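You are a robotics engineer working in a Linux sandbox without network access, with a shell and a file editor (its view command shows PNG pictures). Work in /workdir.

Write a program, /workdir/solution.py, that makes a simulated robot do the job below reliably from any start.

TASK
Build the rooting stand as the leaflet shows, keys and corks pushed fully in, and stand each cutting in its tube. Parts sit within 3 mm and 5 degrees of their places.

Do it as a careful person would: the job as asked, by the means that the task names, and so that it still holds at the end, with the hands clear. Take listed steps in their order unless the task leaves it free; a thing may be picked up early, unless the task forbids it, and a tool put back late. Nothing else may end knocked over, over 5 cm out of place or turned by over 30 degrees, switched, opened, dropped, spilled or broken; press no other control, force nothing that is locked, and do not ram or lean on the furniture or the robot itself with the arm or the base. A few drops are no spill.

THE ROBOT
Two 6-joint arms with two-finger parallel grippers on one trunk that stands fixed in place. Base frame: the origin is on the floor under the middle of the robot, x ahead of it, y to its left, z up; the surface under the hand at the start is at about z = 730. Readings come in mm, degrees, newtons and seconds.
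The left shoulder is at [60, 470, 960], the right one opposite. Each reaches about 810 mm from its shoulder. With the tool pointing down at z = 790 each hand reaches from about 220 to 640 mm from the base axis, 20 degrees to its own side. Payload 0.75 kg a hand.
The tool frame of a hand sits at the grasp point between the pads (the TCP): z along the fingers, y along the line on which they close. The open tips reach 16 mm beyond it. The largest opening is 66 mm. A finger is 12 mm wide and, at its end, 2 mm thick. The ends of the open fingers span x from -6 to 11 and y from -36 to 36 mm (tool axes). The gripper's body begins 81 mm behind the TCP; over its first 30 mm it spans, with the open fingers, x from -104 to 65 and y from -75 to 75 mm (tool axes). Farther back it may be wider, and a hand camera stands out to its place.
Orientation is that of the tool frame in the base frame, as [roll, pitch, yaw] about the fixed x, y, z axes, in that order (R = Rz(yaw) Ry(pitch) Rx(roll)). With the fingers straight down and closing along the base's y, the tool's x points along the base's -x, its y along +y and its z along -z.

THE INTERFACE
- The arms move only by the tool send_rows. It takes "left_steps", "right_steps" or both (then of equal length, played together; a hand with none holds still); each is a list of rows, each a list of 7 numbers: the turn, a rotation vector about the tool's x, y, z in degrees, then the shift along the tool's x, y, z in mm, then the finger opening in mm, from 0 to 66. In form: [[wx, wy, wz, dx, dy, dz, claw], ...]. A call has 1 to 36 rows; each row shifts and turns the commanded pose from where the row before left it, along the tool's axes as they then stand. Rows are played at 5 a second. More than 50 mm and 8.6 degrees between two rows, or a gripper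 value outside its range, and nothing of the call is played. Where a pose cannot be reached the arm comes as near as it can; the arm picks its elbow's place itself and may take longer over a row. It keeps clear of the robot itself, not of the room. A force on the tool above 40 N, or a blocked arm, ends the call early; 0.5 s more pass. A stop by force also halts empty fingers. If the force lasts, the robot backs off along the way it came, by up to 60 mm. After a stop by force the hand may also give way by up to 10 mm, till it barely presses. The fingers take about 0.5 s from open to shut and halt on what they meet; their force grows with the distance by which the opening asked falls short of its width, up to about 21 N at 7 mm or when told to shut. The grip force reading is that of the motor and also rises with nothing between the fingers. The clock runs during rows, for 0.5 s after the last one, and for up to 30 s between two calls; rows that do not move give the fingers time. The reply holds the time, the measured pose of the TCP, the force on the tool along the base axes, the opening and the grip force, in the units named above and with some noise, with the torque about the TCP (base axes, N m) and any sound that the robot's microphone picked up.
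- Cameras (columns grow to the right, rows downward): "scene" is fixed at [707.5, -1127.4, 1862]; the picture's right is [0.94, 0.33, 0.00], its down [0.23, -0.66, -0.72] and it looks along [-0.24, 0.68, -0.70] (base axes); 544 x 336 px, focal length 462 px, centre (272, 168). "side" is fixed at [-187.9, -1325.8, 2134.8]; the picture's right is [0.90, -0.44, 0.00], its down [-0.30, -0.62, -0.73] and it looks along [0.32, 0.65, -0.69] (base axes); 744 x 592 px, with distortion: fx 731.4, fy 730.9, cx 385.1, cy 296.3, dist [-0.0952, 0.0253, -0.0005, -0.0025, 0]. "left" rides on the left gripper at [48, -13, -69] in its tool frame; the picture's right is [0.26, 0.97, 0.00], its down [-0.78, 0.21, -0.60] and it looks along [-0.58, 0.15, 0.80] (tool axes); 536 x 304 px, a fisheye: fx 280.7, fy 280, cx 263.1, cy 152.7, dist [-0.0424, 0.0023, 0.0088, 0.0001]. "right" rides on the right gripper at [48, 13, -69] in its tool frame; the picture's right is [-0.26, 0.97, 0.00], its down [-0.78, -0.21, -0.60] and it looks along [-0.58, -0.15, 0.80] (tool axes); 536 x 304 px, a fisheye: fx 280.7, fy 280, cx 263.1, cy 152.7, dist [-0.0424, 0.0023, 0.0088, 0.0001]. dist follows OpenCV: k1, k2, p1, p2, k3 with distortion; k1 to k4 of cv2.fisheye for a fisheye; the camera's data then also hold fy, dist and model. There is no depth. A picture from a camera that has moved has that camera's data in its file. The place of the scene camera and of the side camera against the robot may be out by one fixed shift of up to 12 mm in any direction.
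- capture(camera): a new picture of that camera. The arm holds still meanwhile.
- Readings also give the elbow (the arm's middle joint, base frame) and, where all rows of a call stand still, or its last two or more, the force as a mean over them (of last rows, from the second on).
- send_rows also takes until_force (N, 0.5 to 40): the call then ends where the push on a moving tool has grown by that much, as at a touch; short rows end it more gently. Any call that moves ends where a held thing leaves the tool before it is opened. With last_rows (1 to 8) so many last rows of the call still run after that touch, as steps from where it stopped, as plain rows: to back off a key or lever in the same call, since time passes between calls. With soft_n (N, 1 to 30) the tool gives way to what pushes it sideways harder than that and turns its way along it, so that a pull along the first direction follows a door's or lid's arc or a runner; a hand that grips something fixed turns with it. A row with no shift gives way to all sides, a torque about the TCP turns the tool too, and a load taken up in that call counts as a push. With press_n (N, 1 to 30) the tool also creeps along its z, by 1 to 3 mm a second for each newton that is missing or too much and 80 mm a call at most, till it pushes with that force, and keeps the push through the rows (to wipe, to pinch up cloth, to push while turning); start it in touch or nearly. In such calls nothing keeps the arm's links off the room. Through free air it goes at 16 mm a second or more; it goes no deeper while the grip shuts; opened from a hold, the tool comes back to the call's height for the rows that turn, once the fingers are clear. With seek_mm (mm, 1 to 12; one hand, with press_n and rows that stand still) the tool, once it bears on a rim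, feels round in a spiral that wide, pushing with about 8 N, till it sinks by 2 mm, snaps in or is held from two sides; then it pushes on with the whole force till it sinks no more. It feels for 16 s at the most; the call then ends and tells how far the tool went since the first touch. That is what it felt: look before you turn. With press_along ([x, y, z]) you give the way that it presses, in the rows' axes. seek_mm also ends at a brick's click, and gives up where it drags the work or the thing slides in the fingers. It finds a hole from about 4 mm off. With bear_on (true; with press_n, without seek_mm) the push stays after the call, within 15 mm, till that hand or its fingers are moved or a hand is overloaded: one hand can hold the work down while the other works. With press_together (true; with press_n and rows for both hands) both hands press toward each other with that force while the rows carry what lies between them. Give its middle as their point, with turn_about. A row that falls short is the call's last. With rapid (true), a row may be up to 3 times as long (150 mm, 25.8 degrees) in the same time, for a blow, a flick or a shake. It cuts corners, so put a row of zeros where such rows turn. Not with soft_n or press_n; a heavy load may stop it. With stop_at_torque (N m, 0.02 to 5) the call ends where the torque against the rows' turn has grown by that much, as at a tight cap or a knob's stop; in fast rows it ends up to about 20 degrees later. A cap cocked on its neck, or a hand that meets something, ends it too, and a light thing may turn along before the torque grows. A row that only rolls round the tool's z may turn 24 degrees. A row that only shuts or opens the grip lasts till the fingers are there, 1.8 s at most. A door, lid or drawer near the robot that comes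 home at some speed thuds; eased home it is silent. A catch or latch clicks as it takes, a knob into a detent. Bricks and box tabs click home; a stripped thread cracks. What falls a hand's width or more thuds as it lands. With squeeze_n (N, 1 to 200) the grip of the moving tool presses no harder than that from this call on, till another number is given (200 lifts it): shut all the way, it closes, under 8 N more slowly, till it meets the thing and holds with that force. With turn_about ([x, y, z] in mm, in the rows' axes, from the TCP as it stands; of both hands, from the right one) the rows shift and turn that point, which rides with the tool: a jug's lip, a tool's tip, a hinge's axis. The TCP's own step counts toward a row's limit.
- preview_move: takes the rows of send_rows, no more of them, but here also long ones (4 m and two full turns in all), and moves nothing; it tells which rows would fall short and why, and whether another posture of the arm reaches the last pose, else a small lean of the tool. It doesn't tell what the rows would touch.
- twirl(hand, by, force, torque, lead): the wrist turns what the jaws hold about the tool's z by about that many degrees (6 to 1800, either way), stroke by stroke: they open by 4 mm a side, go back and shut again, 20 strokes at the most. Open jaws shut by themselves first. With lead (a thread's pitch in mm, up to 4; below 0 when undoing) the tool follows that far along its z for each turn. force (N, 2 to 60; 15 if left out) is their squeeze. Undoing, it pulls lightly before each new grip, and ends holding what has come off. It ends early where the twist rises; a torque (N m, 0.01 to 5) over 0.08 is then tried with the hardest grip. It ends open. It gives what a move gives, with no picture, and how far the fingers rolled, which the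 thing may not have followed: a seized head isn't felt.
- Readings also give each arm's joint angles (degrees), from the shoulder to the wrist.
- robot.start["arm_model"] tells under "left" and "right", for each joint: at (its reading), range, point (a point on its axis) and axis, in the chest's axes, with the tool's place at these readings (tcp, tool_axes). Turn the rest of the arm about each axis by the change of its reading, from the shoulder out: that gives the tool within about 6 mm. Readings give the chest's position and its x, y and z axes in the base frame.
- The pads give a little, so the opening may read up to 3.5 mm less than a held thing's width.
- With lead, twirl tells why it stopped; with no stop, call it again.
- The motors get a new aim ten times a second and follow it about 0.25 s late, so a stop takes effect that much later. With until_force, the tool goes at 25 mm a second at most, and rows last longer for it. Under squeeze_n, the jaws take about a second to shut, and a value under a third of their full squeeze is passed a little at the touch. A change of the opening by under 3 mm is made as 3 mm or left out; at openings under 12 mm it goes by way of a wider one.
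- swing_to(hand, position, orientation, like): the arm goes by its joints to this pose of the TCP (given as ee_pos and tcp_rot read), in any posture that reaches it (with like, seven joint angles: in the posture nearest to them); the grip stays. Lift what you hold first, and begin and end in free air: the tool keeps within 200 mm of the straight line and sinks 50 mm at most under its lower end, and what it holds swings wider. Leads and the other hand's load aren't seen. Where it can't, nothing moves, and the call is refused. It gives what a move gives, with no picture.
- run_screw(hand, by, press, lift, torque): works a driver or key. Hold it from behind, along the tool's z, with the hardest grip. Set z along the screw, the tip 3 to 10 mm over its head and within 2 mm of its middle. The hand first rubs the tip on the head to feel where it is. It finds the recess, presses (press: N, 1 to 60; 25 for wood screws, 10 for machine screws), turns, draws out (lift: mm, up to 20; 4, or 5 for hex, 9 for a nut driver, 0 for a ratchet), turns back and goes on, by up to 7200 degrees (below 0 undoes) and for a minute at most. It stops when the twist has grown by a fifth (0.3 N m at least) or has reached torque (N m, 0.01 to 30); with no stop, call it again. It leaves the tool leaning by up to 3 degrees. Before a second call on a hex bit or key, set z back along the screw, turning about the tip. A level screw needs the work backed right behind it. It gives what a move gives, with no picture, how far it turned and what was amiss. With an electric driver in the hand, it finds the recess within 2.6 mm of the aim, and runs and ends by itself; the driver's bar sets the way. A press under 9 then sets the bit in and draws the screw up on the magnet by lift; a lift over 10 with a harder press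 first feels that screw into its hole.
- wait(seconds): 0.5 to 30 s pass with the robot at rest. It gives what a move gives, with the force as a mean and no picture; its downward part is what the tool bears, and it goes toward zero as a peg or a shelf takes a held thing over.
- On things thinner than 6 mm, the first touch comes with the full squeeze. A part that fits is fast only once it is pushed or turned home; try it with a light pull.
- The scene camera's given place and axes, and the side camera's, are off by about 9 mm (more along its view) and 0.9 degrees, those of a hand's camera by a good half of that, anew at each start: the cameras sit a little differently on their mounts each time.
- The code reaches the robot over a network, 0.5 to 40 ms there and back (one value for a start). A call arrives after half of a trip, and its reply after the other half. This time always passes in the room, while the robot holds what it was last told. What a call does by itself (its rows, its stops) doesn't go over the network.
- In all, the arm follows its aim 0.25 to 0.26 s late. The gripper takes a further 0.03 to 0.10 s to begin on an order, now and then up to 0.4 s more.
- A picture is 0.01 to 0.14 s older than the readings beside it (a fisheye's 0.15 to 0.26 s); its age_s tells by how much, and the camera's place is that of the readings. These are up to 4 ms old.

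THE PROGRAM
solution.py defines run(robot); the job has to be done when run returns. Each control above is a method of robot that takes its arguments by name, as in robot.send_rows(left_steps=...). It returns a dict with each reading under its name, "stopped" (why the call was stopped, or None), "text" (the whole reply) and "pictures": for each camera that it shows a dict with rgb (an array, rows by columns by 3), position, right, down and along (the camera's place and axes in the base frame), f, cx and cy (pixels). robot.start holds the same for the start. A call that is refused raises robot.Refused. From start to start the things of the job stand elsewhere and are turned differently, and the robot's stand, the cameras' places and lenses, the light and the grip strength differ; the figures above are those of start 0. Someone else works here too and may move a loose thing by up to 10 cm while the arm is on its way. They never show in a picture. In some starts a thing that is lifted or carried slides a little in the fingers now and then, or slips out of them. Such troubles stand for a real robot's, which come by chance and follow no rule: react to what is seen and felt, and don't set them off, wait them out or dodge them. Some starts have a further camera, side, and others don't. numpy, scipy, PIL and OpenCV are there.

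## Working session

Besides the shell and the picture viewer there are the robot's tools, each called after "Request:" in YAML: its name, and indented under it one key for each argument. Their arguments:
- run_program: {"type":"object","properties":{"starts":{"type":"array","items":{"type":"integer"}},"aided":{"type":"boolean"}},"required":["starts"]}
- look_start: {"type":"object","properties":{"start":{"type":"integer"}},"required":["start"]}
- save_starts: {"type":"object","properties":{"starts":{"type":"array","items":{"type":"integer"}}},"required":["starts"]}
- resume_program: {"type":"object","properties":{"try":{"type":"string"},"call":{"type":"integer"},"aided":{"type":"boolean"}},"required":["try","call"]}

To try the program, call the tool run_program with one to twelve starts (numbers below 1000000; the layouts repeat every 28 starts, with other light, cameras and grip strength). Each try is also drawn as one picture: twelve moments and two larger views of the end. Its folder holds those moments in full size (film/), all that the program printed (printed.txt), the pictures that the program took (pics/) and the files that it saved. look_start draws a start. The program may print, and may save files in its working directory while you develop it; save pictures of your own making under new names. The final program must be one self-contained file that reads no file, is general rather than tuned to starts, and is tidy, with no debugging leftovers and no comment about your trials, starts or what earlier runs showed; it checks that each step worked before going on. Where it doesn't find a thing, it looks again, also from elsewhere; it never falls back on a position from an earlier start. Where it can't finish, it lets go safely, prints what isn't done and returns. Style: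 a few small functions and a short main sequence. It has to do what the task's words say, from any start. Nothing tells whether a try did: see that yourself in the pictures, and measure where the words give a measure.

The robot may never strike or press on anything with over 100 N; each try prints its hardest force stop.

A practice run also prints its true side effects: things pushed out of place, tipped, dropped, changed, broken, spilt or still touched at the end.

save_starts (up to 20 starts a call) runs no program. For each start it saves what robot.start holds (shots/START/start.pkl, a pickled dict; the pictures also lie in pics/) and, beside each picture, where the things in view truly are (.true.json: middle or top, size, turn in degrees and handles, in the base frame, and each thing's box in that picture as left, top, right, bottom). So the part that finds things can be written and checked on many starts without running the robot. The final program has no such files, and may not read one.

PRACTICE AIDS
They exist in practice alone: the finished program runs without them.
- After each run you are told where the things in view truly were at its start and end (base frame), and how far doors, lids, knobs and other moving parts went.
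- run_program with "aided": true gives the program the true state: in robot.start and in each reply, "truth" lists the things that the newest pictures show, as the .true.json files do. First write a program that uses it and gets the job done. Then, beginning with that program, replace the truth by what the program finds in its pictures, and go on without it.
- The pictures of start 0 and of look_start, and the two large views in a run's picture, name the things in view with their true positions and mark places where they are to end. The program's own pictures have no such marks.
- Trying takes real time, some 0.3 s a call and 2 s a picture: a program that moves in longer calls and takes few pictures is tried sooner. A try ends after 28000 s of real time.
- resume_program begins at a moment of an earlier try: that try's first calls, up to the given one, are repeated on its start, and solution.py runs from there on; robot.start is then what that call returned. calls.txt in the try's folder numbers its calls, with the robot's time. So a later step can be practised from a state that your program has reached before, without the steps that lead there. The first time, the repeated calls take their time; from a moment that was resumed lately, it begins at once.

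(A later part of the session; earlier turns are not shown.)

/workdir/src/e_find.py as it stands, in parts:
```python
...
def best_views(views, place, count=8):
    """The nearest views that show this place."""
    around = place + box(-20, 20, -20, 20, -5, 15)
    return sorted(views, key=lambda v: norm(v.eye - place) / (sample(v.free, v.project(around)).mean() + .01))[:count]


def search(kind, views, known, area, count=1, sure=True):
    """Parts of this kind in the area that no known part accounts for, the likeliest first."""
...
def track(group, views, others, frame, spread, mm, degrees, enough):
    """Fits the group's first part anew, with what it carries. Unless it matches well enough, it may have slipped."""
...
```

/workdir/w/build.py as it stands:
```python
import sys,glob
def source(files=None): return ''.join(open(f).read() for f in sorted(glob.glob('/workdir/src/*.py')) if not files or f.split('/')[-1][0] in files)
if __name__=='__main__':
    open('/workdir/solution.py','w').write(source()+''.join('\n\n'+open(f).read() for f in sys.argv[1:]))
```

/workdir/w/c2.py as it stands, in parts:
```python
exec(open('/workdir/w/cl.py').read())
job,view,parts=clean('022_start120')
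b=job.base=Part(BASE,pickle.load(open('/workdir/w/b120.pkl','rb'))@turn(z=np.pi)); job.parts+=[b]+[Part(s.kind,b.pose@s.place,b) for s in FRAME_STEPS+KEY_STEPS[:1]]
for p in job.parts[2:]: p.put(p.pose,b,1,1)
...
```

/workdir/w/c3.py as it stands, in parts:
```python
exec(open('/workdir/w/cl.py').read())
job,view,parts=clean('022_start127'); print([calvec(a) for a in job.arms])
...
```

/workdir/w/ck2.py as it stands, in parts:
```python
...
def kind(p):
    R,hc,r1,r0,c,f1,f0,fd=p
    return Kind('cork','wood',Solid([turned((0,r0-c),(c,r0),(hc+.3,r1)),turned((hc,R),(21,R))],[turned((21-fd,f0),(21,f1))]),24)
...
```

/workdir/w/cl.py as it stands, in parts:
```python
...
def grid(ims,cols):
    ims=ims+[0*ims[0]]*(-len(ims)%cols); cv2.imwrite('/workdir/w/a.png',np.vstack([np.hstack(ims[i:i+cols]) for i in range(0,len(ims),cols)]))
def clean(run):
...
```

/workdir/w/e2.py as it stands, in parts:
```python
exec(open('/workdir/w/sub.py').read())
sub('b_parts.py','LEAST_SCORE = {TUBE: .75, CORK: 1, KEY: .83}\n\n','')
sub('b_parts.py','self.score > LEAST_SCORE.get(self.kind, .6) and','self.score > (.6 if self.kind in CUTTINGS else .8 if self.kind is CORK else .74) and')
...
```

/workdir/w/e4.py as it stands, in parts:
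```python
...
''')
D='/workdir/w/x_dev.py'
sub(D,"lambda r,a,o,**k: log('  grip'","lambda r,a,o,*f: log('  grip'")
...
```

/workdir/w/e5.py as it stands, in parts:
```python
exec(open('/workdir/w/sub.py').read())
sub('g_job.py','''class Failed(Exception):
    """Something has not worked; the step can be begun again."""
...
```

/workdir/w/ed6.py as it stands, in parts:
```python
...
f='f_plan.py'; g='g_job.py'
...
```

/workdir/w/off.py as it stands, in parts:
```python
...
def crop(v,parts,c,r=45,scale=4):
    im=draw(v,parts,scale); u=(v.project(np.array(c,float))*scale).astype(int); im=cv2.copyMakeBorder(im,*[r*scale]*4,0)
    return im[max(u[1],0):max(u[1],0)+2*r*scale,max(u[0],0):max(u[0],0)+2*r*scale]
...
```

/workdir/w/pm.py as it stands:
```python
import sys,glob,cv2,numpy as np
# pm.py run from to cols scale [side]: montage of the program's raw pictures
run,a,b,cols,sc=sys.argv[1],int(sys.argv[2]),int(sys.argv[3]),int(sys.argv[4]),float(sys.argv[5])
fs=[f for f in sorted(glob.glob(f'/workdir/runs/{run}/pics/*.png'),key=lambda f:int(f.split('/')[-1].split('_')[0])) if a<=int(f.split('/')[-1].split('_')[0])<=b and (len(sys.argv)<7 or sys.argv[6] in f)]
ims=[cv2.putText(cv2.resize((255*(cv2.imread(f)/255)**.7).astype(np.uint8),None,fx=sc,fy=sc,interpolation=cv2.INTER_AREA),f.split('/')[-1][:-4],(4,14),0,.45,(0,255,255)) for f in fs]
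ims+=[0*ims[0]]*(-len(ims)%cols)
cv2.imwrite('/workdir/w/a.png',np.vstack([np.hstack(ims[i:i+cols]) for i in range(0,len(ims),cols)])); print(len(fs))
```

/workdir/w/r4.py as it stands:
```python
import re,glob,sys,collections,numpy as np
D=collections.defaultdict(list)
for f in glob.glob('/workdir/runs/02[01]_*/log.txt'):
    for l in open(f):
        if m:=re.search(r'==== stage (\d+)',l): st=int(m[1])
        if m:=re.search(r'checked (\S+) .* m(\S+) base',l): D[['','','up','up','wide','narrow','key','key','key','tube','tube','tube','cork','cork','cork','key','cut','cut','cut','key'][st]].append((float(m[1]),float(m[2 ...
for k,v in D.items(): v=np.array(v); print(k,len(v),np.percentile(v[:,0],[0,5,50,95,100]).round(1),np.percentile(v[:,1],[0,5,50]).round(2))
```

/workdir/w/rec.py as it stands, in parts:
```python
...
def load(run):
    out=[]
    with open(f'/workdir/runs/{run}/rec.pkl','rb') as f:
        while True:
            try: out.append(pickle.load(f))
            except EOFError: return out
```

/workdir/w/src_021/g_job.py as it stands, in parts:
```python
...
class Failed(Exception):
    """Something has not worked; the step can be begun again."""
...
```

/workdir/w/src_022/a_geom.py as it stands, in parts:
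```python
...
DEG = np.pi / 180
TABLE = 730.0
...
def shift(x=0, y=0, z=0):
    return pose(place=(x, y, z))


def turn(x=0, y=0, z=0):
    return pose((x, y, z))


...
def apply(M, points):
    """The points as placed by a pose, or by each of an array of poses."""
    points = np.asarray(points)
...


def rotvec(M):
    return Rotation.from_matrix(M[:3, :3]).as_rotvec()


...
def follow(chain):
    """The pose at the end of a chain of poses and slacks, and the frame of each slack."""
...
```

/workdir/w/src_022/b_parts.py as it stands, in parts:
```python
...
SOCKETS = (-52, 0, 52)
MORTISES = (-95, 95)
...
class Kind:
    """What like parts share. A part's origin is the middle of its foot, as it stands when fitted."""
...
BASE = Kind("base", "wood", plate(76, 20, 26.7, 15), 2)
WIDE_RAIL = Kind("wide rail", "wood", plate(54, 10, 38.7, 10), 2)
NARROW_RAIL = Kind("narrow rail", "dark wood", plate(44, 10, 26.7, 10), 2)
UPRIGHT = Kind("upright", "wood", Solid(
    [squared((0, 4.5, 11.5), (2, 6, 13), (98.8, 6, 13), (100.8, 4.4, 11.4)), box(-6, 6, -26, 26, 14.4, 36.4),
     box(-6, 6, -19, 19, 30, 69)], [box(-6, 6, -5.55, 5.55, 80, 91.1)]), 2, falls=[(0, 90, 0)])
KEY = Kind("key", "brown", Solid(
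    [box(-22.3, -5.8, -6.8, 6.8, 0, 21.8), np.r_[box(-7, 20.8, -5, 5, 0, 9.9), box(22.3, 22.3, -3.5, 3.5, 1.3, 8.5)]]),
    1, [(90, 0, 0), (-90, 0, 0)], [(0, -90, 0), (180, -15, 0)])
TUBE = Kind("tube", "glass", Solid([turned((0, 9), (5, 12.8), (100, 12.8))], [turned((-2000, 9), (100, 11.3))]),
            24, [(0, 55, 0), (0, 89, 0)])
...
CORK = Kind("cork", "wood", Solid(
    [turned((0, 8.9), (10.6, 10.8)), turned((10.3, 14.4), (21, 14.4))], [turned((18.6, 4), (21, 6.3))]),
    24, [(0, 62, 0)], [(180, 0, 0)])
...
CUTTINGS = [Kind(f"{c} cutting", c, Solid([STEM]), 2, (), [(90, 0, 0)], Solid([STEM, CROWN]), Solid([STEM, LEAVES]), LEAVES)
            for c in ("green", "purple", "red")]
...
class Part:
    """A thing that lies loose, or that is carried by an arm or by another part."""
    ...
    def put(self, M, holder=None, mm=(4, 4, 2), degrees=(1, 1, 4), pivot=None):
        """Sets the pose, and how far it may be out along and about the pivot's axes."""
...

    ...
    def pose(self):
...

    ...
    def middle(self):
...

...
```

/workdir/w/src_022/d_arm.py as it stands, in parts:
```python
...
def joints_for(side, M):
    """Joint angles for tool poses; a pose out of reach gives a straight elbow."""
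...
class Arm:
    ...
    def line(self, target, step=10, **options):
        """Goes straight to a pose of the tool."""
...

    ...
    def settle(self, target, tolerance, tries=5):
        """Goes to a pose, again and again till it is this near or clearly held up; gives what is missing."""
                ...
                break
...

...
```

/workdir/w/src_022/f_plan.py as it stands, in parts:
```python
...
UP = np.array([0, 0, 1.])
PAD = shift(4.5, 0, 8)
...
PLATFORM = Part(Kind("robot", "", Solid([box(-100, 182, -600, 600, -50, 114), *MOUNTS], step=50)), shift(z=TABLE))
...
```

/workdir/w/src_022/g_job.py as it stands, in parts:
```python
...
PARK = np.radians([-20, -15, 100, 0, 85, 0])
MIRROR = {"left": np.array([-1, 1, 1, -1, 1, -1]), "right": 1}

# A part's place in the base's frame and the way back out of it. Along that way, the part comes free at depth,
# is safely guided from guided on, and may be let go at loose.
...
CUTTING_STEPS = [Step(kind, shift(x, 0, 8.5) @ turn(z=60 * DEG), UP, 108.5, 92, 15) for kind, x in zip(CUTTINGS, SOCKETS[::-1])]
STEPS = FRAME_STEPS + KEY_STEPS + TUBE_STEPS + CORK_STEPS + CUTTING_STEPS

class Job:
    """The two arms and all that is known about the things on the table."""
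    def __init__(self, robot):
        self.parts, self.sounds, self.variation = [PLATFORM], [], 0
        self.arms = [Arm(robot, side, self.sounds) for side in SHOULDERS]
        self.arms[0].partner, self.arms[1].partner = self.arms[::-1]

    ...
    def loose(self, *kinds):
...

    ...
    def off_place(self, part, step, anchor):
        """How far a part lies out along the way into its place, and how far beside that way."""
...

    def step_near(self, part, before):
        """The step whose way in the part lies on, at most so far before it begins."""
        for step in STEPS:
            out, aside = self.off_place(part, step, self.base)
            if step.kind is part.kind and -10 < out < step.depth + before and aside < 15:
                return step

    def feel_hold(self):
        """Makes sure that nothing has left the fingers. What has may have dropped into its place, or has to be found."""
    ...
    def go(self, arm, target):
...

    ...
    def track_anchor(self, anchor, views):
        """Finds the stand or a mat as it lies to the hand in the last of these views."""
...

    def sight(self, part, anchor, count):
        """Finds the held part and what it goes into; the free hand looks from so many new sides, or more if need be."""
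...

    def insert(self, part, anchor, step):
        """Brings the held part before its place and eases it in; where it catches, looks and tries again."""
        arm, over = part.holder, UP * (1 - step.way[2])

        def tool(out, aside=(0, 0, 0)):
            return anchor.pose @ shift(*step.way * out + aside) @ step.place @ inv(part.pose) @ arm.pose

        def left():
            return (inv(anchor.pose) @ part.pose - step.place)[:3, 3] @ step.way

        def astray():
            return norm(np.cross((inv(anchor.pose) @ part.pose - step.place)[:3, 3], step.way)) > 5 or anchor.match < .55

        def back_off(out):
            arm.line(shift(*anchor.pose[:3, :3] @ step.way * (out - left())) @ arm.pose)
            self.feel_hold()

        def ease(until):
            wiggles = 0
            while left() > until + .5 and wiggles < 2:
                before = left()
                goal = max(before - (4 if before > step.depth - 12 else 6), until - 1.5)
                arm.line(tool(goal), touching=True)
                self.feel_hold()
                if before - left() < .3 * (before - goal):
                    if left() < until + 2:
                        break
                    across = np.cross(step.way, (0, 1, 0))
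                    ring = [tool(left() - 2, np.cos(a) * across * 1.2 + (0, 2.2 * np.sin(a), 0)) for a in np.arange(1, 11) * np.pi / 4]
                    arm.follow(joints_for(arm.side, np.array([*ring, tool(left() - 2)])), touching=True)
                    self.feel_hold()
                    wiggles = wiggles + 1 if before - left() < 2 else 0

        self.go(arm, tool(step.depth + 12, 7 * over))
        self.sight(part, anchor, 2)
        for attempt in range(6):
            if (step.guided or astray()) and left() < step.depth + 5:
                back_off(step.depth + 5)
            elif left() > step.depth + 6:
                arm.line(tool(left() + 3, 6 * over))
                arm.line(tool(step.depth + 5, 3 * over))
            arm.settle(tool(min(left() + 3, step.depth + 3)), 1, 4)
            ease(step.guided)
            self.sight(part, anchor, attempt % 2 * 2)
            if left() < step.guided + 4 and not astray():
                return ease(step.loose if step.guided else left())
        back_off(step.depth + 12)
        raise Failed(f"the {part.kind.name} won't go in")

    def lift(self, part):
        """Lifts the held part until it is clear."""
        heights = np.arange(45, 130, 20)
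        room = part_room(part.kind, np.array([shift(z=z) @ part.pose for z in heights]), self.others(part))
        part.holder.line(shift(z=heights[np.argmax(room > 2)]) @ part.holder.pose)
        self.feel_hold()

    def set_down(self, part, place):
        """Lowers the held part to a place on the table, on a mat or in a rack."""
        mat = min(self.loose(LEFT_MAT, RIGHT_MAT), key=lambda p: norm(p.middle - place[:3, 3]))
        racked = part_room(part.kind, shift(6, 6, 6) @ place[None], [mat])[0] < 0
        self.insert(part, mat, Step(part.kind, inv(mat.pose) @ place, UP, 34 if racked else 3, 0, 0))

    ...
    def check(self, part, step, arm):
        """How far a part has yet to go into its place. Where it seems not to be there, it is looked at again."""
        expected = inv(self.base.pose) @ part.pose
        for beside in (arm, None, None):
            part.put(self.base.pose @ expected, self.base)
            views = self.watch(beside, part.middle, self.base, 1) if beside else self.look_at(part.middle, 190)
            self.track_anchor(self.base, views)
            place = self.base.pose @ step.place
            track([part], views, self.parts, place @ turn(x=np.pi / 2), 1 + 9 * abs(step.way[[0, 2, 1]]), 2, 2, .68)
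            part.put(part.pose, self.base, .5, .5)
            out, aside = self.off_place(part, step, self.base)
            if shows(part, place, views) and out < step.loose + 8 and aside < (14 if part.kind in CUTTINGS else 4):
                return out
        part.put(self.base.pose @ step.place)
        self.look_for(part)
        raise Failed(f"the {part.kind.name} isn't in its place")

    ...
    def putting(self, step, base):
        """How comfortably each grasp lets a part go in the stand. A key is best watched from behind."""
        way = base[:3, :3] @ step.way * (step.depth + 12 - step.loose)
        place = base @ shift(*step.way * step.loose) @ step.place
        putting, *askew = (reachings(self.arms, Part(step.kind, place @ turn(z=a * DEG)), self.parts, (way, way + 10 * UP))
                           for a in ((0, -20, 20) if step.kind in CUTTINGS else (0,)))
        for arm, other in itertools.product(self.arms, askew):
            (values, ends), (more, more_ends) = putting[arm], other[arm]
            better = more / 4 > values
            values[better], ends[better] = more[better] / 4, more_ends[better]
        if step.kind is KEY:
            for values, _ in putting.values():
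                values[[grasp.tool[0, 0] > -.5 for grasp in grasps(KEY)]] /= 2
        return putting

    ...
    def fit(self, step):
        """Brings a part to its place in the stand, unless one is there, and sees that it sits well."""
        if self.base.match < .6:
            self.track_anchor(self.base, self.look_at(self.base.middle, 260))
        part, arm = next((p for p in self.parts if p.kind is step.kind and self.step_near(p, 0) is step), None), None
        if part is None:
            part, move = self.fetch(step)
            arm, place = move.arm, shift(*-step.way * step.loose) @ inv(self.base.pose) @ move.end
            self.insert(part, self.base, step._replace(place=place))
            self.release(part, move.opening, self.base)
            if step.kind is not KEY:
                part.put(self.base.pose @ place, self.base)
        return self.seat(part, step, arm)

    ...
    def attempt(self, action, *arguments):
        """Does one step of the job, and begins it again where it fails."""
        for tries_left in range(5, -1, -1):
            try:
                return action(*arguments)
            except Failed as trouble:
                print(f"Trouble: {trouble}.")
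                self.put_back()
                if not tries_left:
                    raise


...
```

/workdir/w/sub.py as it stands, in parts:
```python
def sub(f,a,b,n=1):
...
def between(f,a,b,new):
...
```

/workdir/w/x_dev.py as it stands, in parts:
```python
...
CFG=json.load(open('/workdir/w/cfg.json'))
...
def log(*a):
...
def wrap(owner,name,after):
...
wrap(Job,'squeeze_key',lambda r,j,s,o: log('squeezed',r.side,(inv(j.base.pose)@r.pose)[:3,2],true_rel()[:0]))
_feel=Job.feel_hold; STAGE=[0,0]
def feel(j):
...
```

```bash
cd /workdir; sed -i "s/'cut','key'\]\[st\]/'cut','key','key'][st]/;s/02\[01\]_/021_/" w/r4.py; python3 w/r4.py
cat > w/e1.py <<'E'
exec(open('/workdir/w/sub.py').read())
between('g_job.py',"# A part's place in the base's frame","STEPS = FRAME_STEPS + KEY_STEPS",'''# A part's place in the base's frame and the way back out of it. It goes in by stages, each from where along that way
# it may catch to where it is safely past that, and may be let go at loose.
Step = namedtuple("Step", "kind place way stages loose")
ENDS = [turn(z=a) for a in (0, np.pi)]
UPRIGHT_STEPS = [Step(UPRIGHT, shift(x, 0, 6.6), UP, [(13.4, 0)], 0) for x in MORTISES[::-1]]
RAIL_STEPS = [Step(WIDE_RAIL, shift(z=42.8), UP, [(64.6, 57), (32.8, 25), (22, 0)], 0),
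              Step(NARROW_RAIL, shift(z=75.8), UP, [(31.6, 24), (21, 0)], 0)]
KEY_STEPS = [Step(KEY, end @ shift(-95.2, 0, 86.8), -end[:3, 0], [(28.1, 18)], 13) for end in ENDS]
TUBE_STEPS = [Step(TUBE, shift(x, 0, 6), UP, [(79.8, 67)], 2) for x in SOCKETS[::-1]]
CORK_STEPS = [Step(CORK, shift(x, 0, 96), UP, [(10, 3)], 1.5) for x in SOCKETS[::-1]]
CUTTING_STEPS = [Step(kind, shift(x, 0, 8.5) @ turn(z=60 * DEG), UP, [(108.5, 92)], 15) for kind, x in zip(CUTTINGS, SOCKETS[::-1])]
FRAME_STEPS = UPRIGHT_STEPS + RAIL_STEPS
''')
sub('g_job.py',"-10 < out < step.depth + before","-10 < out < step.stages[0][0] + before")
between('g_job.py',"    def insert(self","    def lift(self",'''    def insert(self, part, anchor, step):
        """Brings the held part before its place and eases it in; where it catches, looks and tries again."""
        arm, depth, sideways = part.holder, step.stages[0][0], int(step.way[2] < .5)
        ends = np.outer(MORTISES, (part.kind in RAILS, 0, 0))

        def tool(out, aside=(0, 0, 0)):
            return anchor.pose @ shift(*step.way * out + aside) @ step.place @ inv(part.pose) @ arm.pose

        def offset(points=(0, 0, 0)):
            return apply(inv(anchor.pose) @ part.pose - step.place, points)

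        def left():
            return offset() @ step.way

        def astray():
            return norm(np.cross(offset(), step.way)) > 5 or anchor.match < .55

        def back_off(out):
            arm.line(shift(*anchor.pose[:3, :3] @ step.way * (out - left())) @ arm.pose)
            self.feel_hold()

        def wiggle(out):
            across = np.cross(step.way, (0, 1, 0))
            ring = [tool(out, np.cos(a) * across * 1.2 + (0, 2.2 * np.sin(a), 0)) for a in np.arange(1, 11) * np.pi / 4]
            arm.follow(joints_for(arm.side, np.array([*ring, tool(out)])), touching=True)
            self.feel_hold()

        def ease(entry, until):
            stalls = 0
            while left() > until + .5 and stalls < 2 + sideways:
                before, urge = left(), 2.5 * stalls * sideways
                goal = max(before - (4 if before > entry - 12 else 6), until - 1.5)
                arm.line(tool(goal - urge), touching=True)
                self.feel_hold()
                if before - left() < .3 * (before - goal):
                    if left() < until + 2:
                        break
                    wiggle(left() - 2 - urge)
                    stalls = stalls + 1 if before - left() < 2 else 0

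        self.go(arm, tool(depth + 12, 7 * sideways * UP))
        self.sight(part, anchor, 2)
        ahead = step.stages
        for attempt in range(4 + 2 * len(step.stages)):
            entry, past = ahead[0]
            if (past or astray()) and left() < entry + 5:
                back_off(entry + 5)
            elif left() > depth + 6:
                arm.line(tool(left() + 3, 6 * sideways * UP))
                arm.line(tool(depth + 5, 3 * sideways * UP))
            arm.settle(tool(min(left(), entry) + 3), 1, 4)
            ease(entry, past)
            self.sight(part, anchor, attempt % 2 * 2)
            ahead = [stage for stage in step.stages if max(offset(ends) @ step.way) > stage[1] + 4 or astray()]
            if not ahead:
                return ease(entry, step.loose if past else left())
        back_off(depth + 12)
        raise Failed(f"the {part.kind.name} won't go in")

''')
sub('g_job.py',"UP, 34 if racked else 3, 0, 0))","UP, [(34 if racked else 3, 0)], 0))")
sub('g_job.py',"(step.depth + 12 - step.loose)","(step.stages[0][0] + 12 - step.loose)")
sub('b_parts.py','UPRIGHT = Kind(','RAILS = (WIDE_RAIL, NARROW_RAIL)\nUPRIGHT = Kind(')
E
python3 w/e1.py; grep -n "depth\|guided" src/g_job.py w/dry.py w/x_dev.py | head -20
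```

```text
up 24 [-0.2 -0.2  0.2  0.7  0.9] [0.66 0.67 0.72]
wide 11 [-0.3 -0.2  0.   0.8  0.8] [0.75 0.75 0.77]
narrow 11 [0.  0.1 0.4 0.8 0.8] [0.68 0.7  0.77]
key 172 [ 0.   0.3  1.  12.5 17.5] [0.65 0.68 0.74]
tube 34 [-1.7 -0.8 -0.   0.5  0.6] [0.73 0.74 0.78]
cork 65 [0.  0.2 1.1 1.8 2.2] [0.64 0.67 0.71]
cut 33 [-5.4 -3.5 -1.2  2.3  3.4] [0.52 0.56 0.65]
src/g_job.py:256:        arm, depth, sideways = part.holder, step.stages[0][0], int(step.way[2] < .5)
src/g_job.py:294:        self.go(arm, tool(depth + 12, 7 * sideways * UP))
src/g_job.py:301:            elif left() > depth + 6:
src/g_job.py:303:                arm.line(tool(depth + 5, 3 * sideways * UP))
src/g_job.py:310:        back_off(depth + 12)
src/g_job.py:378:            depth = (target - arm.pose)[2, 3]
src/g_job.py:380:            tube.right_way = 2 if depth > 5 else .2
```

```bash
cd /workdir; cat > w/c4.py <<'E'
exec(open('/workdir/w/cl.py').read())
job,view,parts=clean('022_start120')
b=job.base=Part(BASE,pickle.load(open('/workdir/w/b120.pkl','rb'))@turn(z=np.pi)); job.parts+=[b]+[Part(s.kind,b.pose@s.place,b) for s in FRAME_STEPS+KEY_STEPS]
for p in job.parts[2:]: p.put(p.pose,b,.5,.5)
key=job.parts[-1]; step=KEY_STEPS[1]; ims=[]
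for ns in((654,655),(661,663,665),(667,669,671),(674,676,678)):
    vs=[view(n,26 if n==655 else 65.9) for n in ns]
    for start in(13,0):
        key.put(b.pose@shift(start)@step.place,b); job.track_anchor(b,vs); place=b.pose@step.place; out=''
        for frame,spread,mm,deg in((place@turn(x=np.pi/2),(10,1,1),2,2),(place@turn(x=np.pi/2),(10,1,1),2,4),(place,(10,1.5,4),2,4)):
            key.put(b.pose@shift(start)@step.place,b)
            track([key],vs,job.parts,frame,spread,mm,deg,.68)
            o,a=job.off_place(key,step,b); M=inv(place)@key.pose; out+=f' | {o:.1f} {a:.1f} m{key.match:.2f} {(rotvec(M)/DEG).round()}'
        print(ns[-1],start,out)
    ims+=[cv2.resize(crop(v,job.parts[1:],apply(b.pose,[115,0,92.]),55,4),(380,380)) for v in vs[-2:]]
grid(ims,4)
E
timeout 500 python3 w/c4.py
```

```text
655 13  | 20.6 1.7 m0.65 [ 1. -1.  4.] | 20.7 1.7 m0.63 [ 1. -0.  4.] | 21.7 1.8 m0.67 [ 1. -2.  5.]
655 0  | 9.3 0.6 m0.58 [1. 1. 2.] | 9.6 0.4 m0.58 [0. 2. 4.] | 9.9 0.5 m0.56 [1. 3. 4.]
665 13  | 23.6 1.9 m0.76 [ 0. -3.  5.] | 23.6 1.8 m0.77 [ 0. -3.  5.] | 23.6 1.8 m0.77 [-0. -3.  5.]
665 0  | 23.7 1.9 m0.70 [ 0. -3.  5.] | 23.7 1.9 m0.72 [ 0. -3.  5.] | 23.6 1.8 m0.71 [-0. -3.  6.]
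671 13  | 23.5 1.8 m0.73 [-1. -3.  5.] | 23.5 1.8 m0.75 [-1. -3.  6.] | 23.5 1.7 m0.75 [-1. -3.  6.]
671 0  | 8.1 0.4 m0.49 [ 1. -2.  2.] | 8.1 0.2 m0.51 [ 1. -3.  2.] | 23.6 1.8 m0.70 [-1. -3.  7.]
678 13  | 15.0 2.1 m0.45 [ 1. -1.  1.] | 14.8 2.1 m0.46 [ 2. -1.  2.] | 15.1 2.3 m0.46 [ 1. -0.  4.]
678 0  | 20.2 2.1 m0.42 [ 1. -2.  2.] | 23.6 2.1 m0.67 [ 1. -4.  6.] | 23.5 2.0 m0.67 [ 1. -4.  6.]
```

```bash
cd /workdir; cat > w/e2.py <<'E'
exec(open('/workdir/w/sub.py').read())
sub('g_job.py','''        expected = inv(self.base.pose) @ part.pose
        for beside''','''        expected = inv(self.base.pose) @ part.pose
        farthest, widest = step.loose + (14 if part.kind is KEY else 8), 14 if part.kind in CUTTINGS else 4
        for beside''')
sub('g_job.py',"place @ turn(x=np.pi / 2), 1 + 9 * abs(step.way[[0, 2, 1]]), 2, 2, .68)","place @ turn(x=np.pi / 2 * step.way[2]), 1 + 9 * abs(step.way[[0, 2, 1]]), 2, 3, .68)")
sub('g_job.py',"and out < step.loose + 8 and aside < (14 if part.kind in CUTTINGS else 4):","and -10 < out < farthest and aside < widest:")
sub('g_job.py',"        self.parts, self.sounds, self.variation = [PLATFORM], [], 0\n","        self.parts, self.sounds, self.variation, self.troubled = [PLATFORM], [], 0, False\n")
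sub('g_job.py','''        """Brings a part to its place in the stand, unless one is there, and sees that it sits well."""
''','''        """Brings a part to its place in the stand, unless one is there, and sees that it sits well.

        A rail that has given trouble may have upset the uprights, so these are looked at before it is tried again.
        """
        for upright in UPRIGHT_STEPS if self.troubled and step.kind in RAILS else ():
            self.fit(upright)
''')
sub('g_job.py','''        for tries_left in range(5, -1, -1):
            try:
''','''        for tries_left in range(5, -1, -1):
            self.troubled = tries_left < 5
            try:
''')
E
python3 w/e2.py; sed -n '/def check/,/def seat/p' src/g_job.py; cat w/dry.py | head -60
```

```text
    def check(self, part, step, arm):
        """How far a part has yet to go into its place. Where it seems not to be there, it is looked at again."""
        expected = inv(self.base.pose) @ part.pose
        farthest, widest = step.loose + (14 if part.kind is KEY else 8), 14 if part.kind in CUTTINGS else 4
        for beside in (arm, None, None):
            part.put(self.base.pose @ expected, self.base)
            views = self.watch(beside, part.middle, self.base, 1) if beside else self.look_at(part.middle, 190)
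            self.track_anchor(self.base, views)
            place = self.base.pose @ step.place
            track([part], views, self.parts, place @ turn(x=np.pi / 2 * step.way[2]), 1 + 9 * abs(step.way[[0, 2, 1]]), 2, 3, .68)
            part.put(part.pose, self.base, .5, .5)
            out, aside = self.off_place(part, step, self.base)
            if shows(part, place, views) and -10 < out < farthest and aside < widest:
                return out
        part.put(self.base.pose @ step.place)
        self.look_for(part)
        raise Failed(f"the {part.kind.name} isn't in its place")

    def seat(self, part, step, arm):
# dry run of the real Job on surveyed scenes (no vision, no sim)
exec(open('/workdir/w/off.py').read())
import resource
K={k.name:k for k in(*KN.values(),LEFT_MAT,RIGHT_MAT,LEAFLET,TRAY,GAP,CLUTTER)}
OUT=[]; VERB=os.environ.get('V')
def brief(M): return f"({M[0,3]:.0f},{M[1,3]:.0f},{M[2,3]-TABLE:.0f})t{np.arccos(np.clip(M[2,2],-1,1))/DEG:.0f}"
def say(s): OUT.append(s)
def _follow(a,path,touching=False,**k):
    path=np.array(path); bad=np.minimum(path-JOINT_LOW,JOINT_HIGH-path).min()/DEG
    if bad<-1.5: say(f'<lim{bad:.0f}j{np.minimum(path-JOINT_LOW,JOINT_HIGH-path).min(0).argmin()}>')
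    step=abs(np.diff(np.r_[[a.joints],path],axis=0)).max()/DEG
    if step>25: say(f'<jump{step:.0f}>')
    a.reading=path[-1].copy(); return True
Arm.renew_aim=lambda a: None; shows=lambda *a: True; Arm.follow=_follow; Arm.send=lambda a,*x,**k: True
def _grip(a,o,*k): a.opening=o; a.width=o if o else getattr(a,'want',28)-1
Arm.grip=_grip
class V:
    def __init__(s): s.hand_slack=Slack()
Arm.look=lambda a: V()
adjust=lambda *a,**k: .8
def track(g,*a,**k): g[0].match=.8
def _loc(j,p):
    v=j.look_at(p.middle,130+p.kind.size/2)
    if len(v)<3: say(f'<views{len(v)}>')
    return v
Job.locate=_loc
_take=Job.take
def take(j,p,m,v):
    if not m.comfort: return _take(j,p,m,v)
    m.arm.want=m.width; cf=lambda M:comfort(m.arm.side,(M@m.grasp)[None],np.array([m.opening]),[45*UP],j.others(p),[Part(p.kind,M)])[0]*100
    say(f"{m.arm.side[0]}{m.comfort*100:.0f}"+(f'({cf(m.start):.0f},{cf(m.end):.0f})' if m.comfort<.1 and p.kind is not BASE else '')+(brief(p.pose)+f'lean{np.arccos(-m.arm.pose[2,2])/DEG:.0f}' if VERB else '')); _take(j,p,m,v)
Job.take=take
def flat(p):
    z=p.pose[:3,2]; M=turn(z=np.arctan2(z[1],z[0]))@turn(y=np.pi/2); M[:3,3]=p.pose[:3,3]; M[2,3]=apply(p.pose,p.kind.solid.corners)[:,2].min()+12.8; p.put(M)
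_aside=Job.set_aside
def aside(j,p,*a): say('A['); _aside(j,p,*a); p.kind is KEY and p.pose[2,2]>.5 and p.put(p.pose@turn(x=-np.arcsin(p.pose[2,1]))); p.kind is TUBE and .1<p.pose[2,2]<.9 and (say('drop'),p.put(p.pose@shift(0,0,0)),flat(p)); say(']'+(brief(p.pose) if VERB else ''))
Job.set_aside=aside
_tr=Job.travel
def travel(j,a,q):
    r=_tr(j,a,q)
    if not r:
        say('~'); poses=tool_pose(a.side,q[None]); F=apply(tool_pose(a.side,q[None],3),np.outer(np.arange(60,300,40),UP))
        say(f'goal{room_with_load(a,q[None],j.parts)[0]:.1f} fore{clearance(F,36,j.parts).min():.0f} start{room_with_load(a,a.joints[None],j.parts)[0]:.0f}')
    return r
Job.travel=travel
_wa=Job.work_at
def work_at(j,poses,o,*x):
    a,t=_wa(j,poses,o,*x); say(f'w{a.side[0]}{comfort(a.side,t[None],np.array([o]),[],j.parts)[0]*100:.0f}'); return a,t
Job.work_at=work_at
_pc=Job.press_cork; Job.press_cork=lambda j,*a: (_pc(j,*a),j.sounds.append('snap'))[0]
_f=Failed.__init__; Failed.__init__=lambda s,m: (_f(s,m),say(f'!{m}!'))[0]
_fm=Job.feel_mouth; BLOCK=[]
def fm(j,t,s):
    if BLOCK and s is TUBE_STEPS[BLOCK[0]%3]: BLOCK.clear(); t.put(t.pose@END_FOR_END,j.base); t.right_way=.2; say('BLOCKED')
    _fm(j,t,s)
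Job.feel_mouth=fm
def make(s):
    c=pickle.load(open(f'/workdir/w/cal_{s}.pkl','rb')); job=Job(Stub(pickle.load(open(f'/workdir/shots/{s}/start.pkl','rb'))))
    job.parts+=[Part(K[n],M) for n,M in c['parts']+c['small']]; g=lambda k:[p for p in job.parts if p.kind is k][0]
    job.base=g(BASE); job.edge=g(GAP).pose[0,3]; job.lane=(g(LEFT_MAT).middle[1]+g(RIGHT_MAT).middle[1])/2
```

Request:
save_starts:
  starts: [130,115]

```text
shots/130: start.pkl, pics/000_scene.true.json, pics/000_right.true.json, pics/000_left.true.json, pics/000_side.true.json
shots/115: start.pkl, pics/000_scene.true.json, pics/000_right.true.json, pics/000_left.true.json, pics/000_side.true.json
```

```bash
cd /workdir; for s in 130 115; do cat runs/022_start$s/printed.txt; ls runs/022_start$s/pics | grep png | sort -n | tr '\n' ' ' | sed 's/\.png//g;s/_left/L/g;s/_right/R/g' | cut -c30-1700; echo; done
```

```text
Trouble: no upright is to be found.
Trouble: the cork has been moved, or something is in the fingers' way.
The stand is built, and each cutting stands in its tube.
004L 006L 008L 011L 013L 016L 018L 021L 023L 026L 028L 031L 036R 038R 040R 043R 045R 048R 050R 053R 055R 058R 060R 063R 067L 070L 072L 077L 079L 091R 093R 095R 101L 104L 106L 109L 111L 122R 124R 125L 135R 136L 141R 142L 146L 149L 151L 153L 155L 157L 160L 162L 164L 166L 168L 170L 174R 176R 178R 180R 183R 185R 187R 189R 191R 193R 196R 198R 202L 204L 206L 208L 210L 212L 214L 217L 219L 221L 223L 225L 229R 231R 233R 235R 237R 239R 241R 243R 246R 248R 250R 252R 255L 257L 260L 263L 265L 275R 277R 278L 289R 290L 295R 296L 300L 302L 304L 308L 310L 316R 318R 319L 337R 338L 342R 343L 348L 350L 352L 355L 357L 363R 366R 367L 380R 381L 385R 386L 392L 394L 396L 399L 401L 408R 411R 412L 422R 423L 430R 431L 435L 452R 453L 457L 459L 462L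 465L 467L 476R 478R 479L 490R 491L 499R 500L 505L 515R 516L 519R 521R 523R 527L 529L 531L 535R 537R 539R 542R 544R 552L 554L 555R 566L 567R 581L 582R 586R 588R 590R 593R 595R 606L 608L 609R 620L 621R 636L 637R 642R 644R 646R 652R 655R 666L 668L 669R 676L 677R 683R 685R 687R 690R 692R 700L 702L 703R 715L 716R 730L 731R 735R 737R 740R 743R 745R 752L 754L 755R 765L 766R 775L 776R 782L 792R 793L 796R 798R 800R 803R 805R 809R 811R 813R 816R 819R 830L 832L 833R 840L 841R 845L 846R 850L 859R 860L 864R 866R 868R 872R 874R 881L 883L 884R 891L 892R 897L 898R 903L 911R 912L 915R 917R 919R 923L 925L 927L 930R 932R 934R 938R 940R 948L 950L 951R 962L 963R 988L 989R 993R 995R 998R 1002R 1004R 1013L 1015L 1016R 1026L 1027R 1037L 1038R 1042R 1044R 1047R 1050R 1052R 1060L 1062L 1063R 1071L 1072R 1090L 1091R 1095R 1097R 1099R 1103L 1106L 1108L 

Trouble: the cork has been moved, or something is in the fingers' way.
Trouble: the cork has been moved, or something is in the fingers' way.
Trouble: the cork won't go in.
The stand is built, and each cutting stands in its tube.
004L 006L 008L 011L 013L 016L 018L 021L 023L 026L 028L 031L 036R 038R 040R 043R 045R 048R 050R 053R 055R 058R 060R 063R 066R 068R 071R 075R 079R 082R 084R 086R 088R 091R 093R 095R 098R 103L 107L 116R 118R 119L 129R 130L 135R 138R 140R 145L 148L 161R 164R 166R 170L 173L 175L 178L 180L 190R 194R 195L 206R 207L 212R 213L 217L 219L 221L 226L 228L 236R 238R 239L 253R 254L 259R 260L 264L 266L 268L 272L 275L 284R 288R 289L 307R 308L 312R 313L 319L 321L 323L 327L 330L 340R 342R 343L 361R 362L 366R 367L 371L 373L 376L 379L 381L 390R 392R 393L 406R 407L 418R 420R 421L 428R 429L 434R 447L 448R 452L 454L 456L 459L 461L 471R 473R 474L 486R 487L 499R 502R 503L 510R 511L 516L 527R 528L 531R 533R 536R 539R 548L 549R 553R 566L 567R 571R 573R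 575R 580L 592R 593L 596R 598R 600R 602R 604R 606R 609R 611R 619L 621L 622R 635L 636R 656L 657R 661R 664R 666R 669R 671R 678L 680L 681R 693L 694R 705L 708L 709R 725L 726R 730R 732R 734R 737R 739R 745L 747L 748R 760L 761R 777L 778R 782L 784L 786L 789L 792L 803R 806R 807L 814R 815L 820R 821L 826L 837R 838L 842R 844R 846R 849R 851R 859L 861L 862R 871L 872R 877L 878R 882L 893R 894L 897R 899R 901R 904R 906R 914R 916R 919R 924R 926R 937L 939L 940R 948L 949R 956L 958L 959R 967L 968R 979L 981L 982R 991L 992R 1002L 1004L 1005R 1015R 1017R 1019R 1022R 1024R 1034L 1036L 1037R 1044L 1045R 1050L 1051R 1055R 1063L 1064R 1068R 1070R 1072R 1074R 1076R 1078R 1083L 1091R 1092L 1095R 1097R 1099R 1101R 1103R 1105R 1109R 1111R 1119L 1122L 1123R 1132L 1133R 1153L 1154R 1158R 1160R 1162R 1166R 1168R 1177L 1179L 1180R 1193L 1194R 1212L 1213R 1217R 1219R 1221R 1224R 1227R 1237L 1239L 1240R 1251L 1252R 1267L 1268R 1272R 1274R 1276R 1282L 1291R 1292L
```

```bash
cd /workdir; cat > w/c5.py <<'E'
exec(open('/workdir/w/cl.py').read())
job,view,parts=clean('022_start130'); left=parts[3].middle[1]
def vs(a,b):
    o=[]
    for n in sorted(int(f.split('/')[-1].split('_')[0]) for f in glob.glob('/workdir/runs/022_start130/pics/*t.png')):
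        if a<=n<=b: o.append(view(n)); o[-1].arm.reading=PARK*MIRROR[o[-1].arm.side]
    return o
_refit=refit
def refit(kind,M,masks,known):
    p=_refit(kind,M,masks,known); print('   ',p.middle.round(),f'h{np.arctan2(p.pose[1,0],p.pose[0,0])/DEG:.0f} s{p.score:.2f} m{p.match:.2f} l{p.likeness:.2f}'); return p
print(left,[ (t['name'],t['centre'],t['yaw']) for t in json.load(open('/workdir/shots/130/pics/000_side.true.json')) if 'upright' in t['name']] if 0 else '')
V=vs(1,63); print('survey'); U=search(UPRIGHT,V,parts[:3],(300,700,left-130,left),2); print([u.middle for u in U])
print(open('/workdir/shots/130/pics/000_side.true.json').read().replace('\n','').replace('  ','').split('upright')[1][:100],open('/workdir/shots/130/pics/000_side.true.json').read().replace('\n','').replace('  ','').split('upright')[2][:100])
c=apply(parts[3].pose,[72,-79,57.]); B=best_views(V,c)
grid([cv2.resize(crop(v,U,c,70,3),(380,380)) for v in B],4)
E
timeout 500 python3 w/c5.py
```

```text
328.26484464558615 
survey
    [608. 249. 793.] h89 s0.85 m0.66 l0.34
    [608. 249. 793.] h-91 s0.86 m0.66 l0.35
    [520. 249. 785.] h89 s0.73 m0.59 l0.36
    [520. 249. 791.] h-91 s0.81 m0.65 l0.34
[array([608.17, 249.21, 793.34]), array([519.68, 248.99, 790.86])]
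", "centre": [518.0, 252.0, 794.0], "size": [12.0, 52.0, 101.0], "yaw": -90.0, "tilt": 0, "foot_top_ ", "centre": [606.0, 252.0, 794.0], "size": [12.0, 52.0, 101.0], "yaw": -90.0, "tilt": 0, "foot_top_
```

```bash
cd /workdir; python3 w/pm.py 022_start115 897 1045 6 0.5
```

```text
38
```

View /workdir/w/a.png

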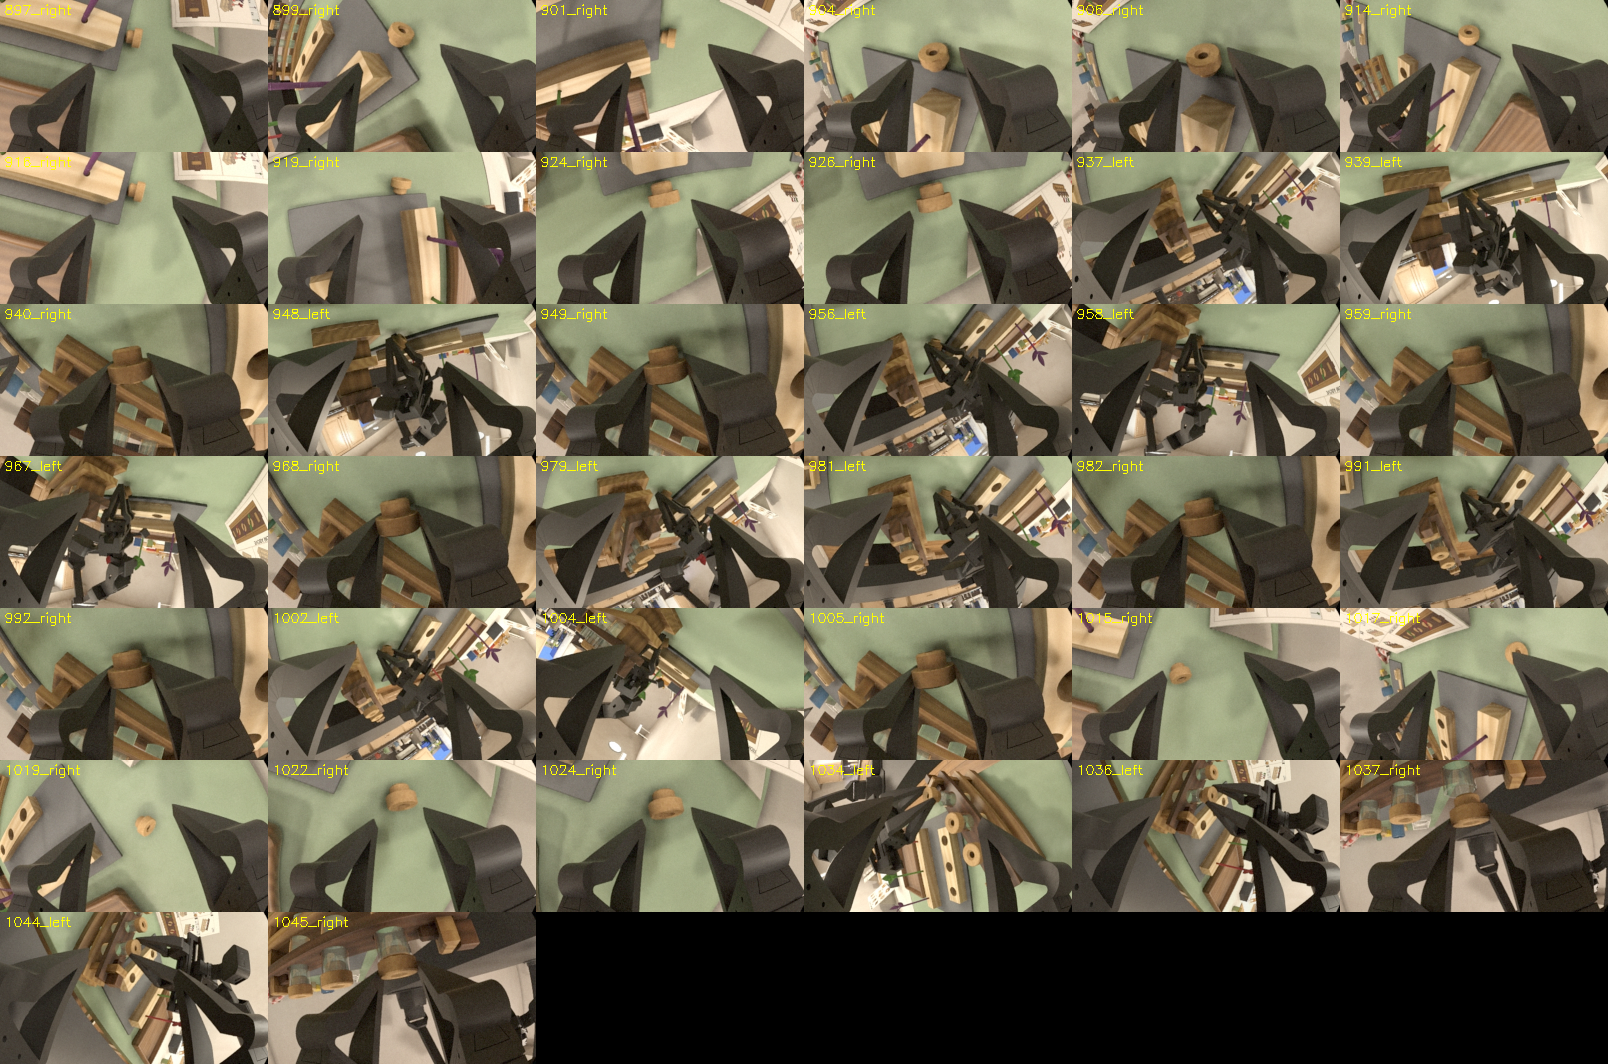

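```bash
cd /workdir; cat > w/c6.py <<'E'
exec(open('/workdir/w/cl.py').read())
job,view,parts=clean('022_start115'); R=job.arms[1]
b=search(BASE,[view(n) for n in(161,164,166)],[],(300,460,-60,100))[0]; M=b.pose; print(b.middle,b.score)
b=job.base=Part(BASE,M@turn(z=np.pi*(M[0,0]<0))); job.parts+=[b,*parts[3:]]+[Part(s.kind,b.pose@s.place,b) for s in FRAME_STEPS+KEY_STEPS+TUBE_STEPS]
cork=None; ims=[]
for ns in((937,939,940),(948,949),(956,958,959),(967,968),(979,981,982),(1002,1004,1005)):
    view(ns[-1],27.6)
    if cork is None:
        c=apply(R.pose,PAD[:3,3]); print(c); mat=min(parts[3:],key=lambda p:norm(p.middle-c)); print(mat.kind.name)
        best=None
        vs=[view(n) for n in ns[:-1]]+[view(ns[-1],27.6)]
        for a in range(-60,61,15):
            p=Part(CORK,R.pose@PAD@turn(y=np.pi+a*DEG)@shift(z=-16.5),R); track([p],vs,[p],R.pose@PAD@turn(x=np.pi/2),(7,7,10),(2,2,1),(1.5,1.5,4),.7)
            if best is None or p.match>best.match: best=p
        cork=best; job.parts.append(cork)
    vs=[view(n) for n in ns[:-1]]+[view(ns[-1],27.6)]
    job.track_anchor(mat,vs)
    track([cork],vs,job.parts,R.pose@PAD@turn(x=np.pi/2),(7,7,10),(2,2,1),(1.5,1.5,4),.7)
    print(ns[-1],cork.pose[:3,3].round(1),'foot',round(apply(cork.pose,CORK.solid.corners)[:,2].min()-TABLE,1),f'tilt{np.arccos(cork.pose[2,2])/DEG:.0f} m{cork.match:.2f} mat{mat.match:.2f}',mat.pose[:3,3].round(1))
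E
timeout 550 python3 w/c6.py
```

```text
[345.37  18.35 740.98] 1.3535307603805609
[430.31 -28.96 757.39]
mat with the racks
940 [445.5 -31.6 755.4] foot 18.2 tilt55 m0.65 mat0.77 [ 452.4 -191.1  730.2]
949 [449.  -30.9 742.9] foot 5.2 tilt61 m0.66 mat0.75 [ 452.  -191.4  729.9]
959 [449.1 -31.8 743.5] foot 5.8 tilt60 m0.68 mat0.75 [ 452.1 -191.2  730.3]
968 [449.4 -30.6 743.8] foot 5.6 tilt63 m0.73 mat0.74 [ 452.1 -191.4  730.1]
982 [449.6 -31.4 743.8] foot 5.6 tilt63 m0.58 mat0.64 [ 452.1 -191.5  730.2]
1005 [449.2 -32.4 743.6] foot 5.6 tilt62 m0.66 mat0.63 [ 452.3 -191.3  730.3]
```

```bash
cd /workdir; cat > w/e3.py <<'E'
exec(open('/workdir/w/sub.py').read())
sub('g_job.py',"[(34 if racked else 3, 0)]","[(34, 0) if racked else (9, 6)]")
sub('/workdir/w/x_dev.py',"_feel=Job.feel_hold;",'''SIGHTS=collections.Counter(); DONE=set()
def _skew(vs,j,p,an,n):
    if an is j.base and p.kind in RAILS:
        SIGHTS[STAGE[0]]+=1; E=apply(inv(an.pose)@p.pose,[[95,0,0],[-95,0,0]])-[[95,0,0],[-95,0,0]]-[0,0,(42.8,75.8)[p.kind is NARROW_RAIL]]; log('ends',*E)
        for st,k,x,y,a in CFG.get('skew',{}).get(ME,[]):
            if (st,k)==(STAGE[0],SIGHTS[st]): an.put(an.pose@shift(x,y)@turn(z=a*DEG)); log('SKEW',x,y,a)
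wrap(Job,'sight',_skew)
_insert=Job.insert
def insert(j,p,an,s):
    if an is j.base and STAGE[0] not in DONE:
        DONE.add(STAGE[0])
        if STAGE[0] in CFG.get('hook',{}).get(ME,[]): s=s._replace(stages=[(28.1,22.5)],loose=23); log('HOOK')
        if STAGE[0] in CFG.get('refuse',{}).get(ME,[]): raise Failed('injected')
    return _insert(j,p,an,s)
Job.insert=insert
_feel=Job.feel_hold;''')
E
python3 w/e3.py
cat > w/cfg.json <<'E'
{"dump":1,"cap":1700,
"skew":{"145":[[4,1,0,5,3],[5,1,0,2,-1.3]],"151":[[4,1,0,5,-3],[5,1,3,0,0]],"160":[[4,2,0,2,1.3],[5,1,0,2,1.3],[5,2,0,-2,1.3]],"164":[[4,1,2.5,0,0],[4,3,0,-2,1.3]],"142":[[4,1,0,-5,3],[4,2,0,-5,3]]},
"hook":{"166":[6,7],"144":[7],"146":[6]},"refuse":{"153":[5],"163":[4]}}
E
python3 w/build.py; sed -n 60,100p w/dry.py
```

```text
    job.base=g(BASE); job.edge=g(GAP).pose[0,3]; job.lane=(g(LEFT_MAT).middle[1]+g(RIGHT_MAT).middle[1])/2
    job.lane_width=g(LEFT_MAT).middle[1]-g(RIGHT_MAT).middle[1]-220
    job.base.match=.8
    for p in job.loose(*CUTTINGS): p.give=10
    for a in job.arms: a.reading=SURVEY[-1]*MIRROR[a.side] if a.side=='right' else PARK*MIRROR[a.side]
    return job
if __name__=='__main__':
  import builtins; _p=print; print=lambda *a: None
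  for s in map(int,sys.argv[1:]):
    OUT.clear(); job=make(s); t=time.process_time()
    try:
        job.attempt(job.move_base)
        BLOCK[:]=[s]
        for steps in(FRAME_STEPS+KEY_STEPS,TUBE_STEPS+CORK_STEPS,CUTTING_STEPS):
            say('|')
            for step in steps: job.attempt(job.fit,step)
            for step in KEY_STEPS: job.squeeze_key(step,3)
            job.go_over_keys()
        for a in job.arms: job.park(a)
    except Failed: say('GAVE UP')
    _p(s,' '.join(OUT),f'{time.process_time()-t:.0f}s',resource.getrusage(0).ru_maxrss//1024,flush=True)
```

```bash
cd /workdir; timeout 500 python3 w/dry.py 6 & timeout 500 python3 w/dry.py 3; wait; python3 w/build.py w/x_dev.py; python3 -c "import ast;ast.parse(open('/workdir/solution.py').read())"; cp -r src w/src_023
```

```text
6 A[ l43 ] l31 | l100 l100 l64 l65 l100 wl89 A[ l1(51,57) ] A[ l9(33,83) ] l100 wl89 wl80 wl80 | l50 BLOCKED A[ l6(43,64) ] !the tube was the wrong way up! l32 wl54 l11 wl54 A[ r0(4,10) ] l8(34,24) wl54 l69 wl64 r71 wl64 r68 wl64 wl70 wl70 | l10 r10(68,57) r28 wl90 wl80 61s 137
3 A[ r97 ] l35 | l98 l97 l65 l62 l97 wr89 l65 wl81 wr80 wl73 | r80 BLOCKED A[ l6(43,64) ] !the tube was the wrong way up! r80 wl54 r63 wl54 A[ l20 ] r96 wl54 r86 wl63 r93 wl64 A[ r19 ] r56 wl64 wr70 wl65 | r26 r41 r41 wl75 wl65 126s 137
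```

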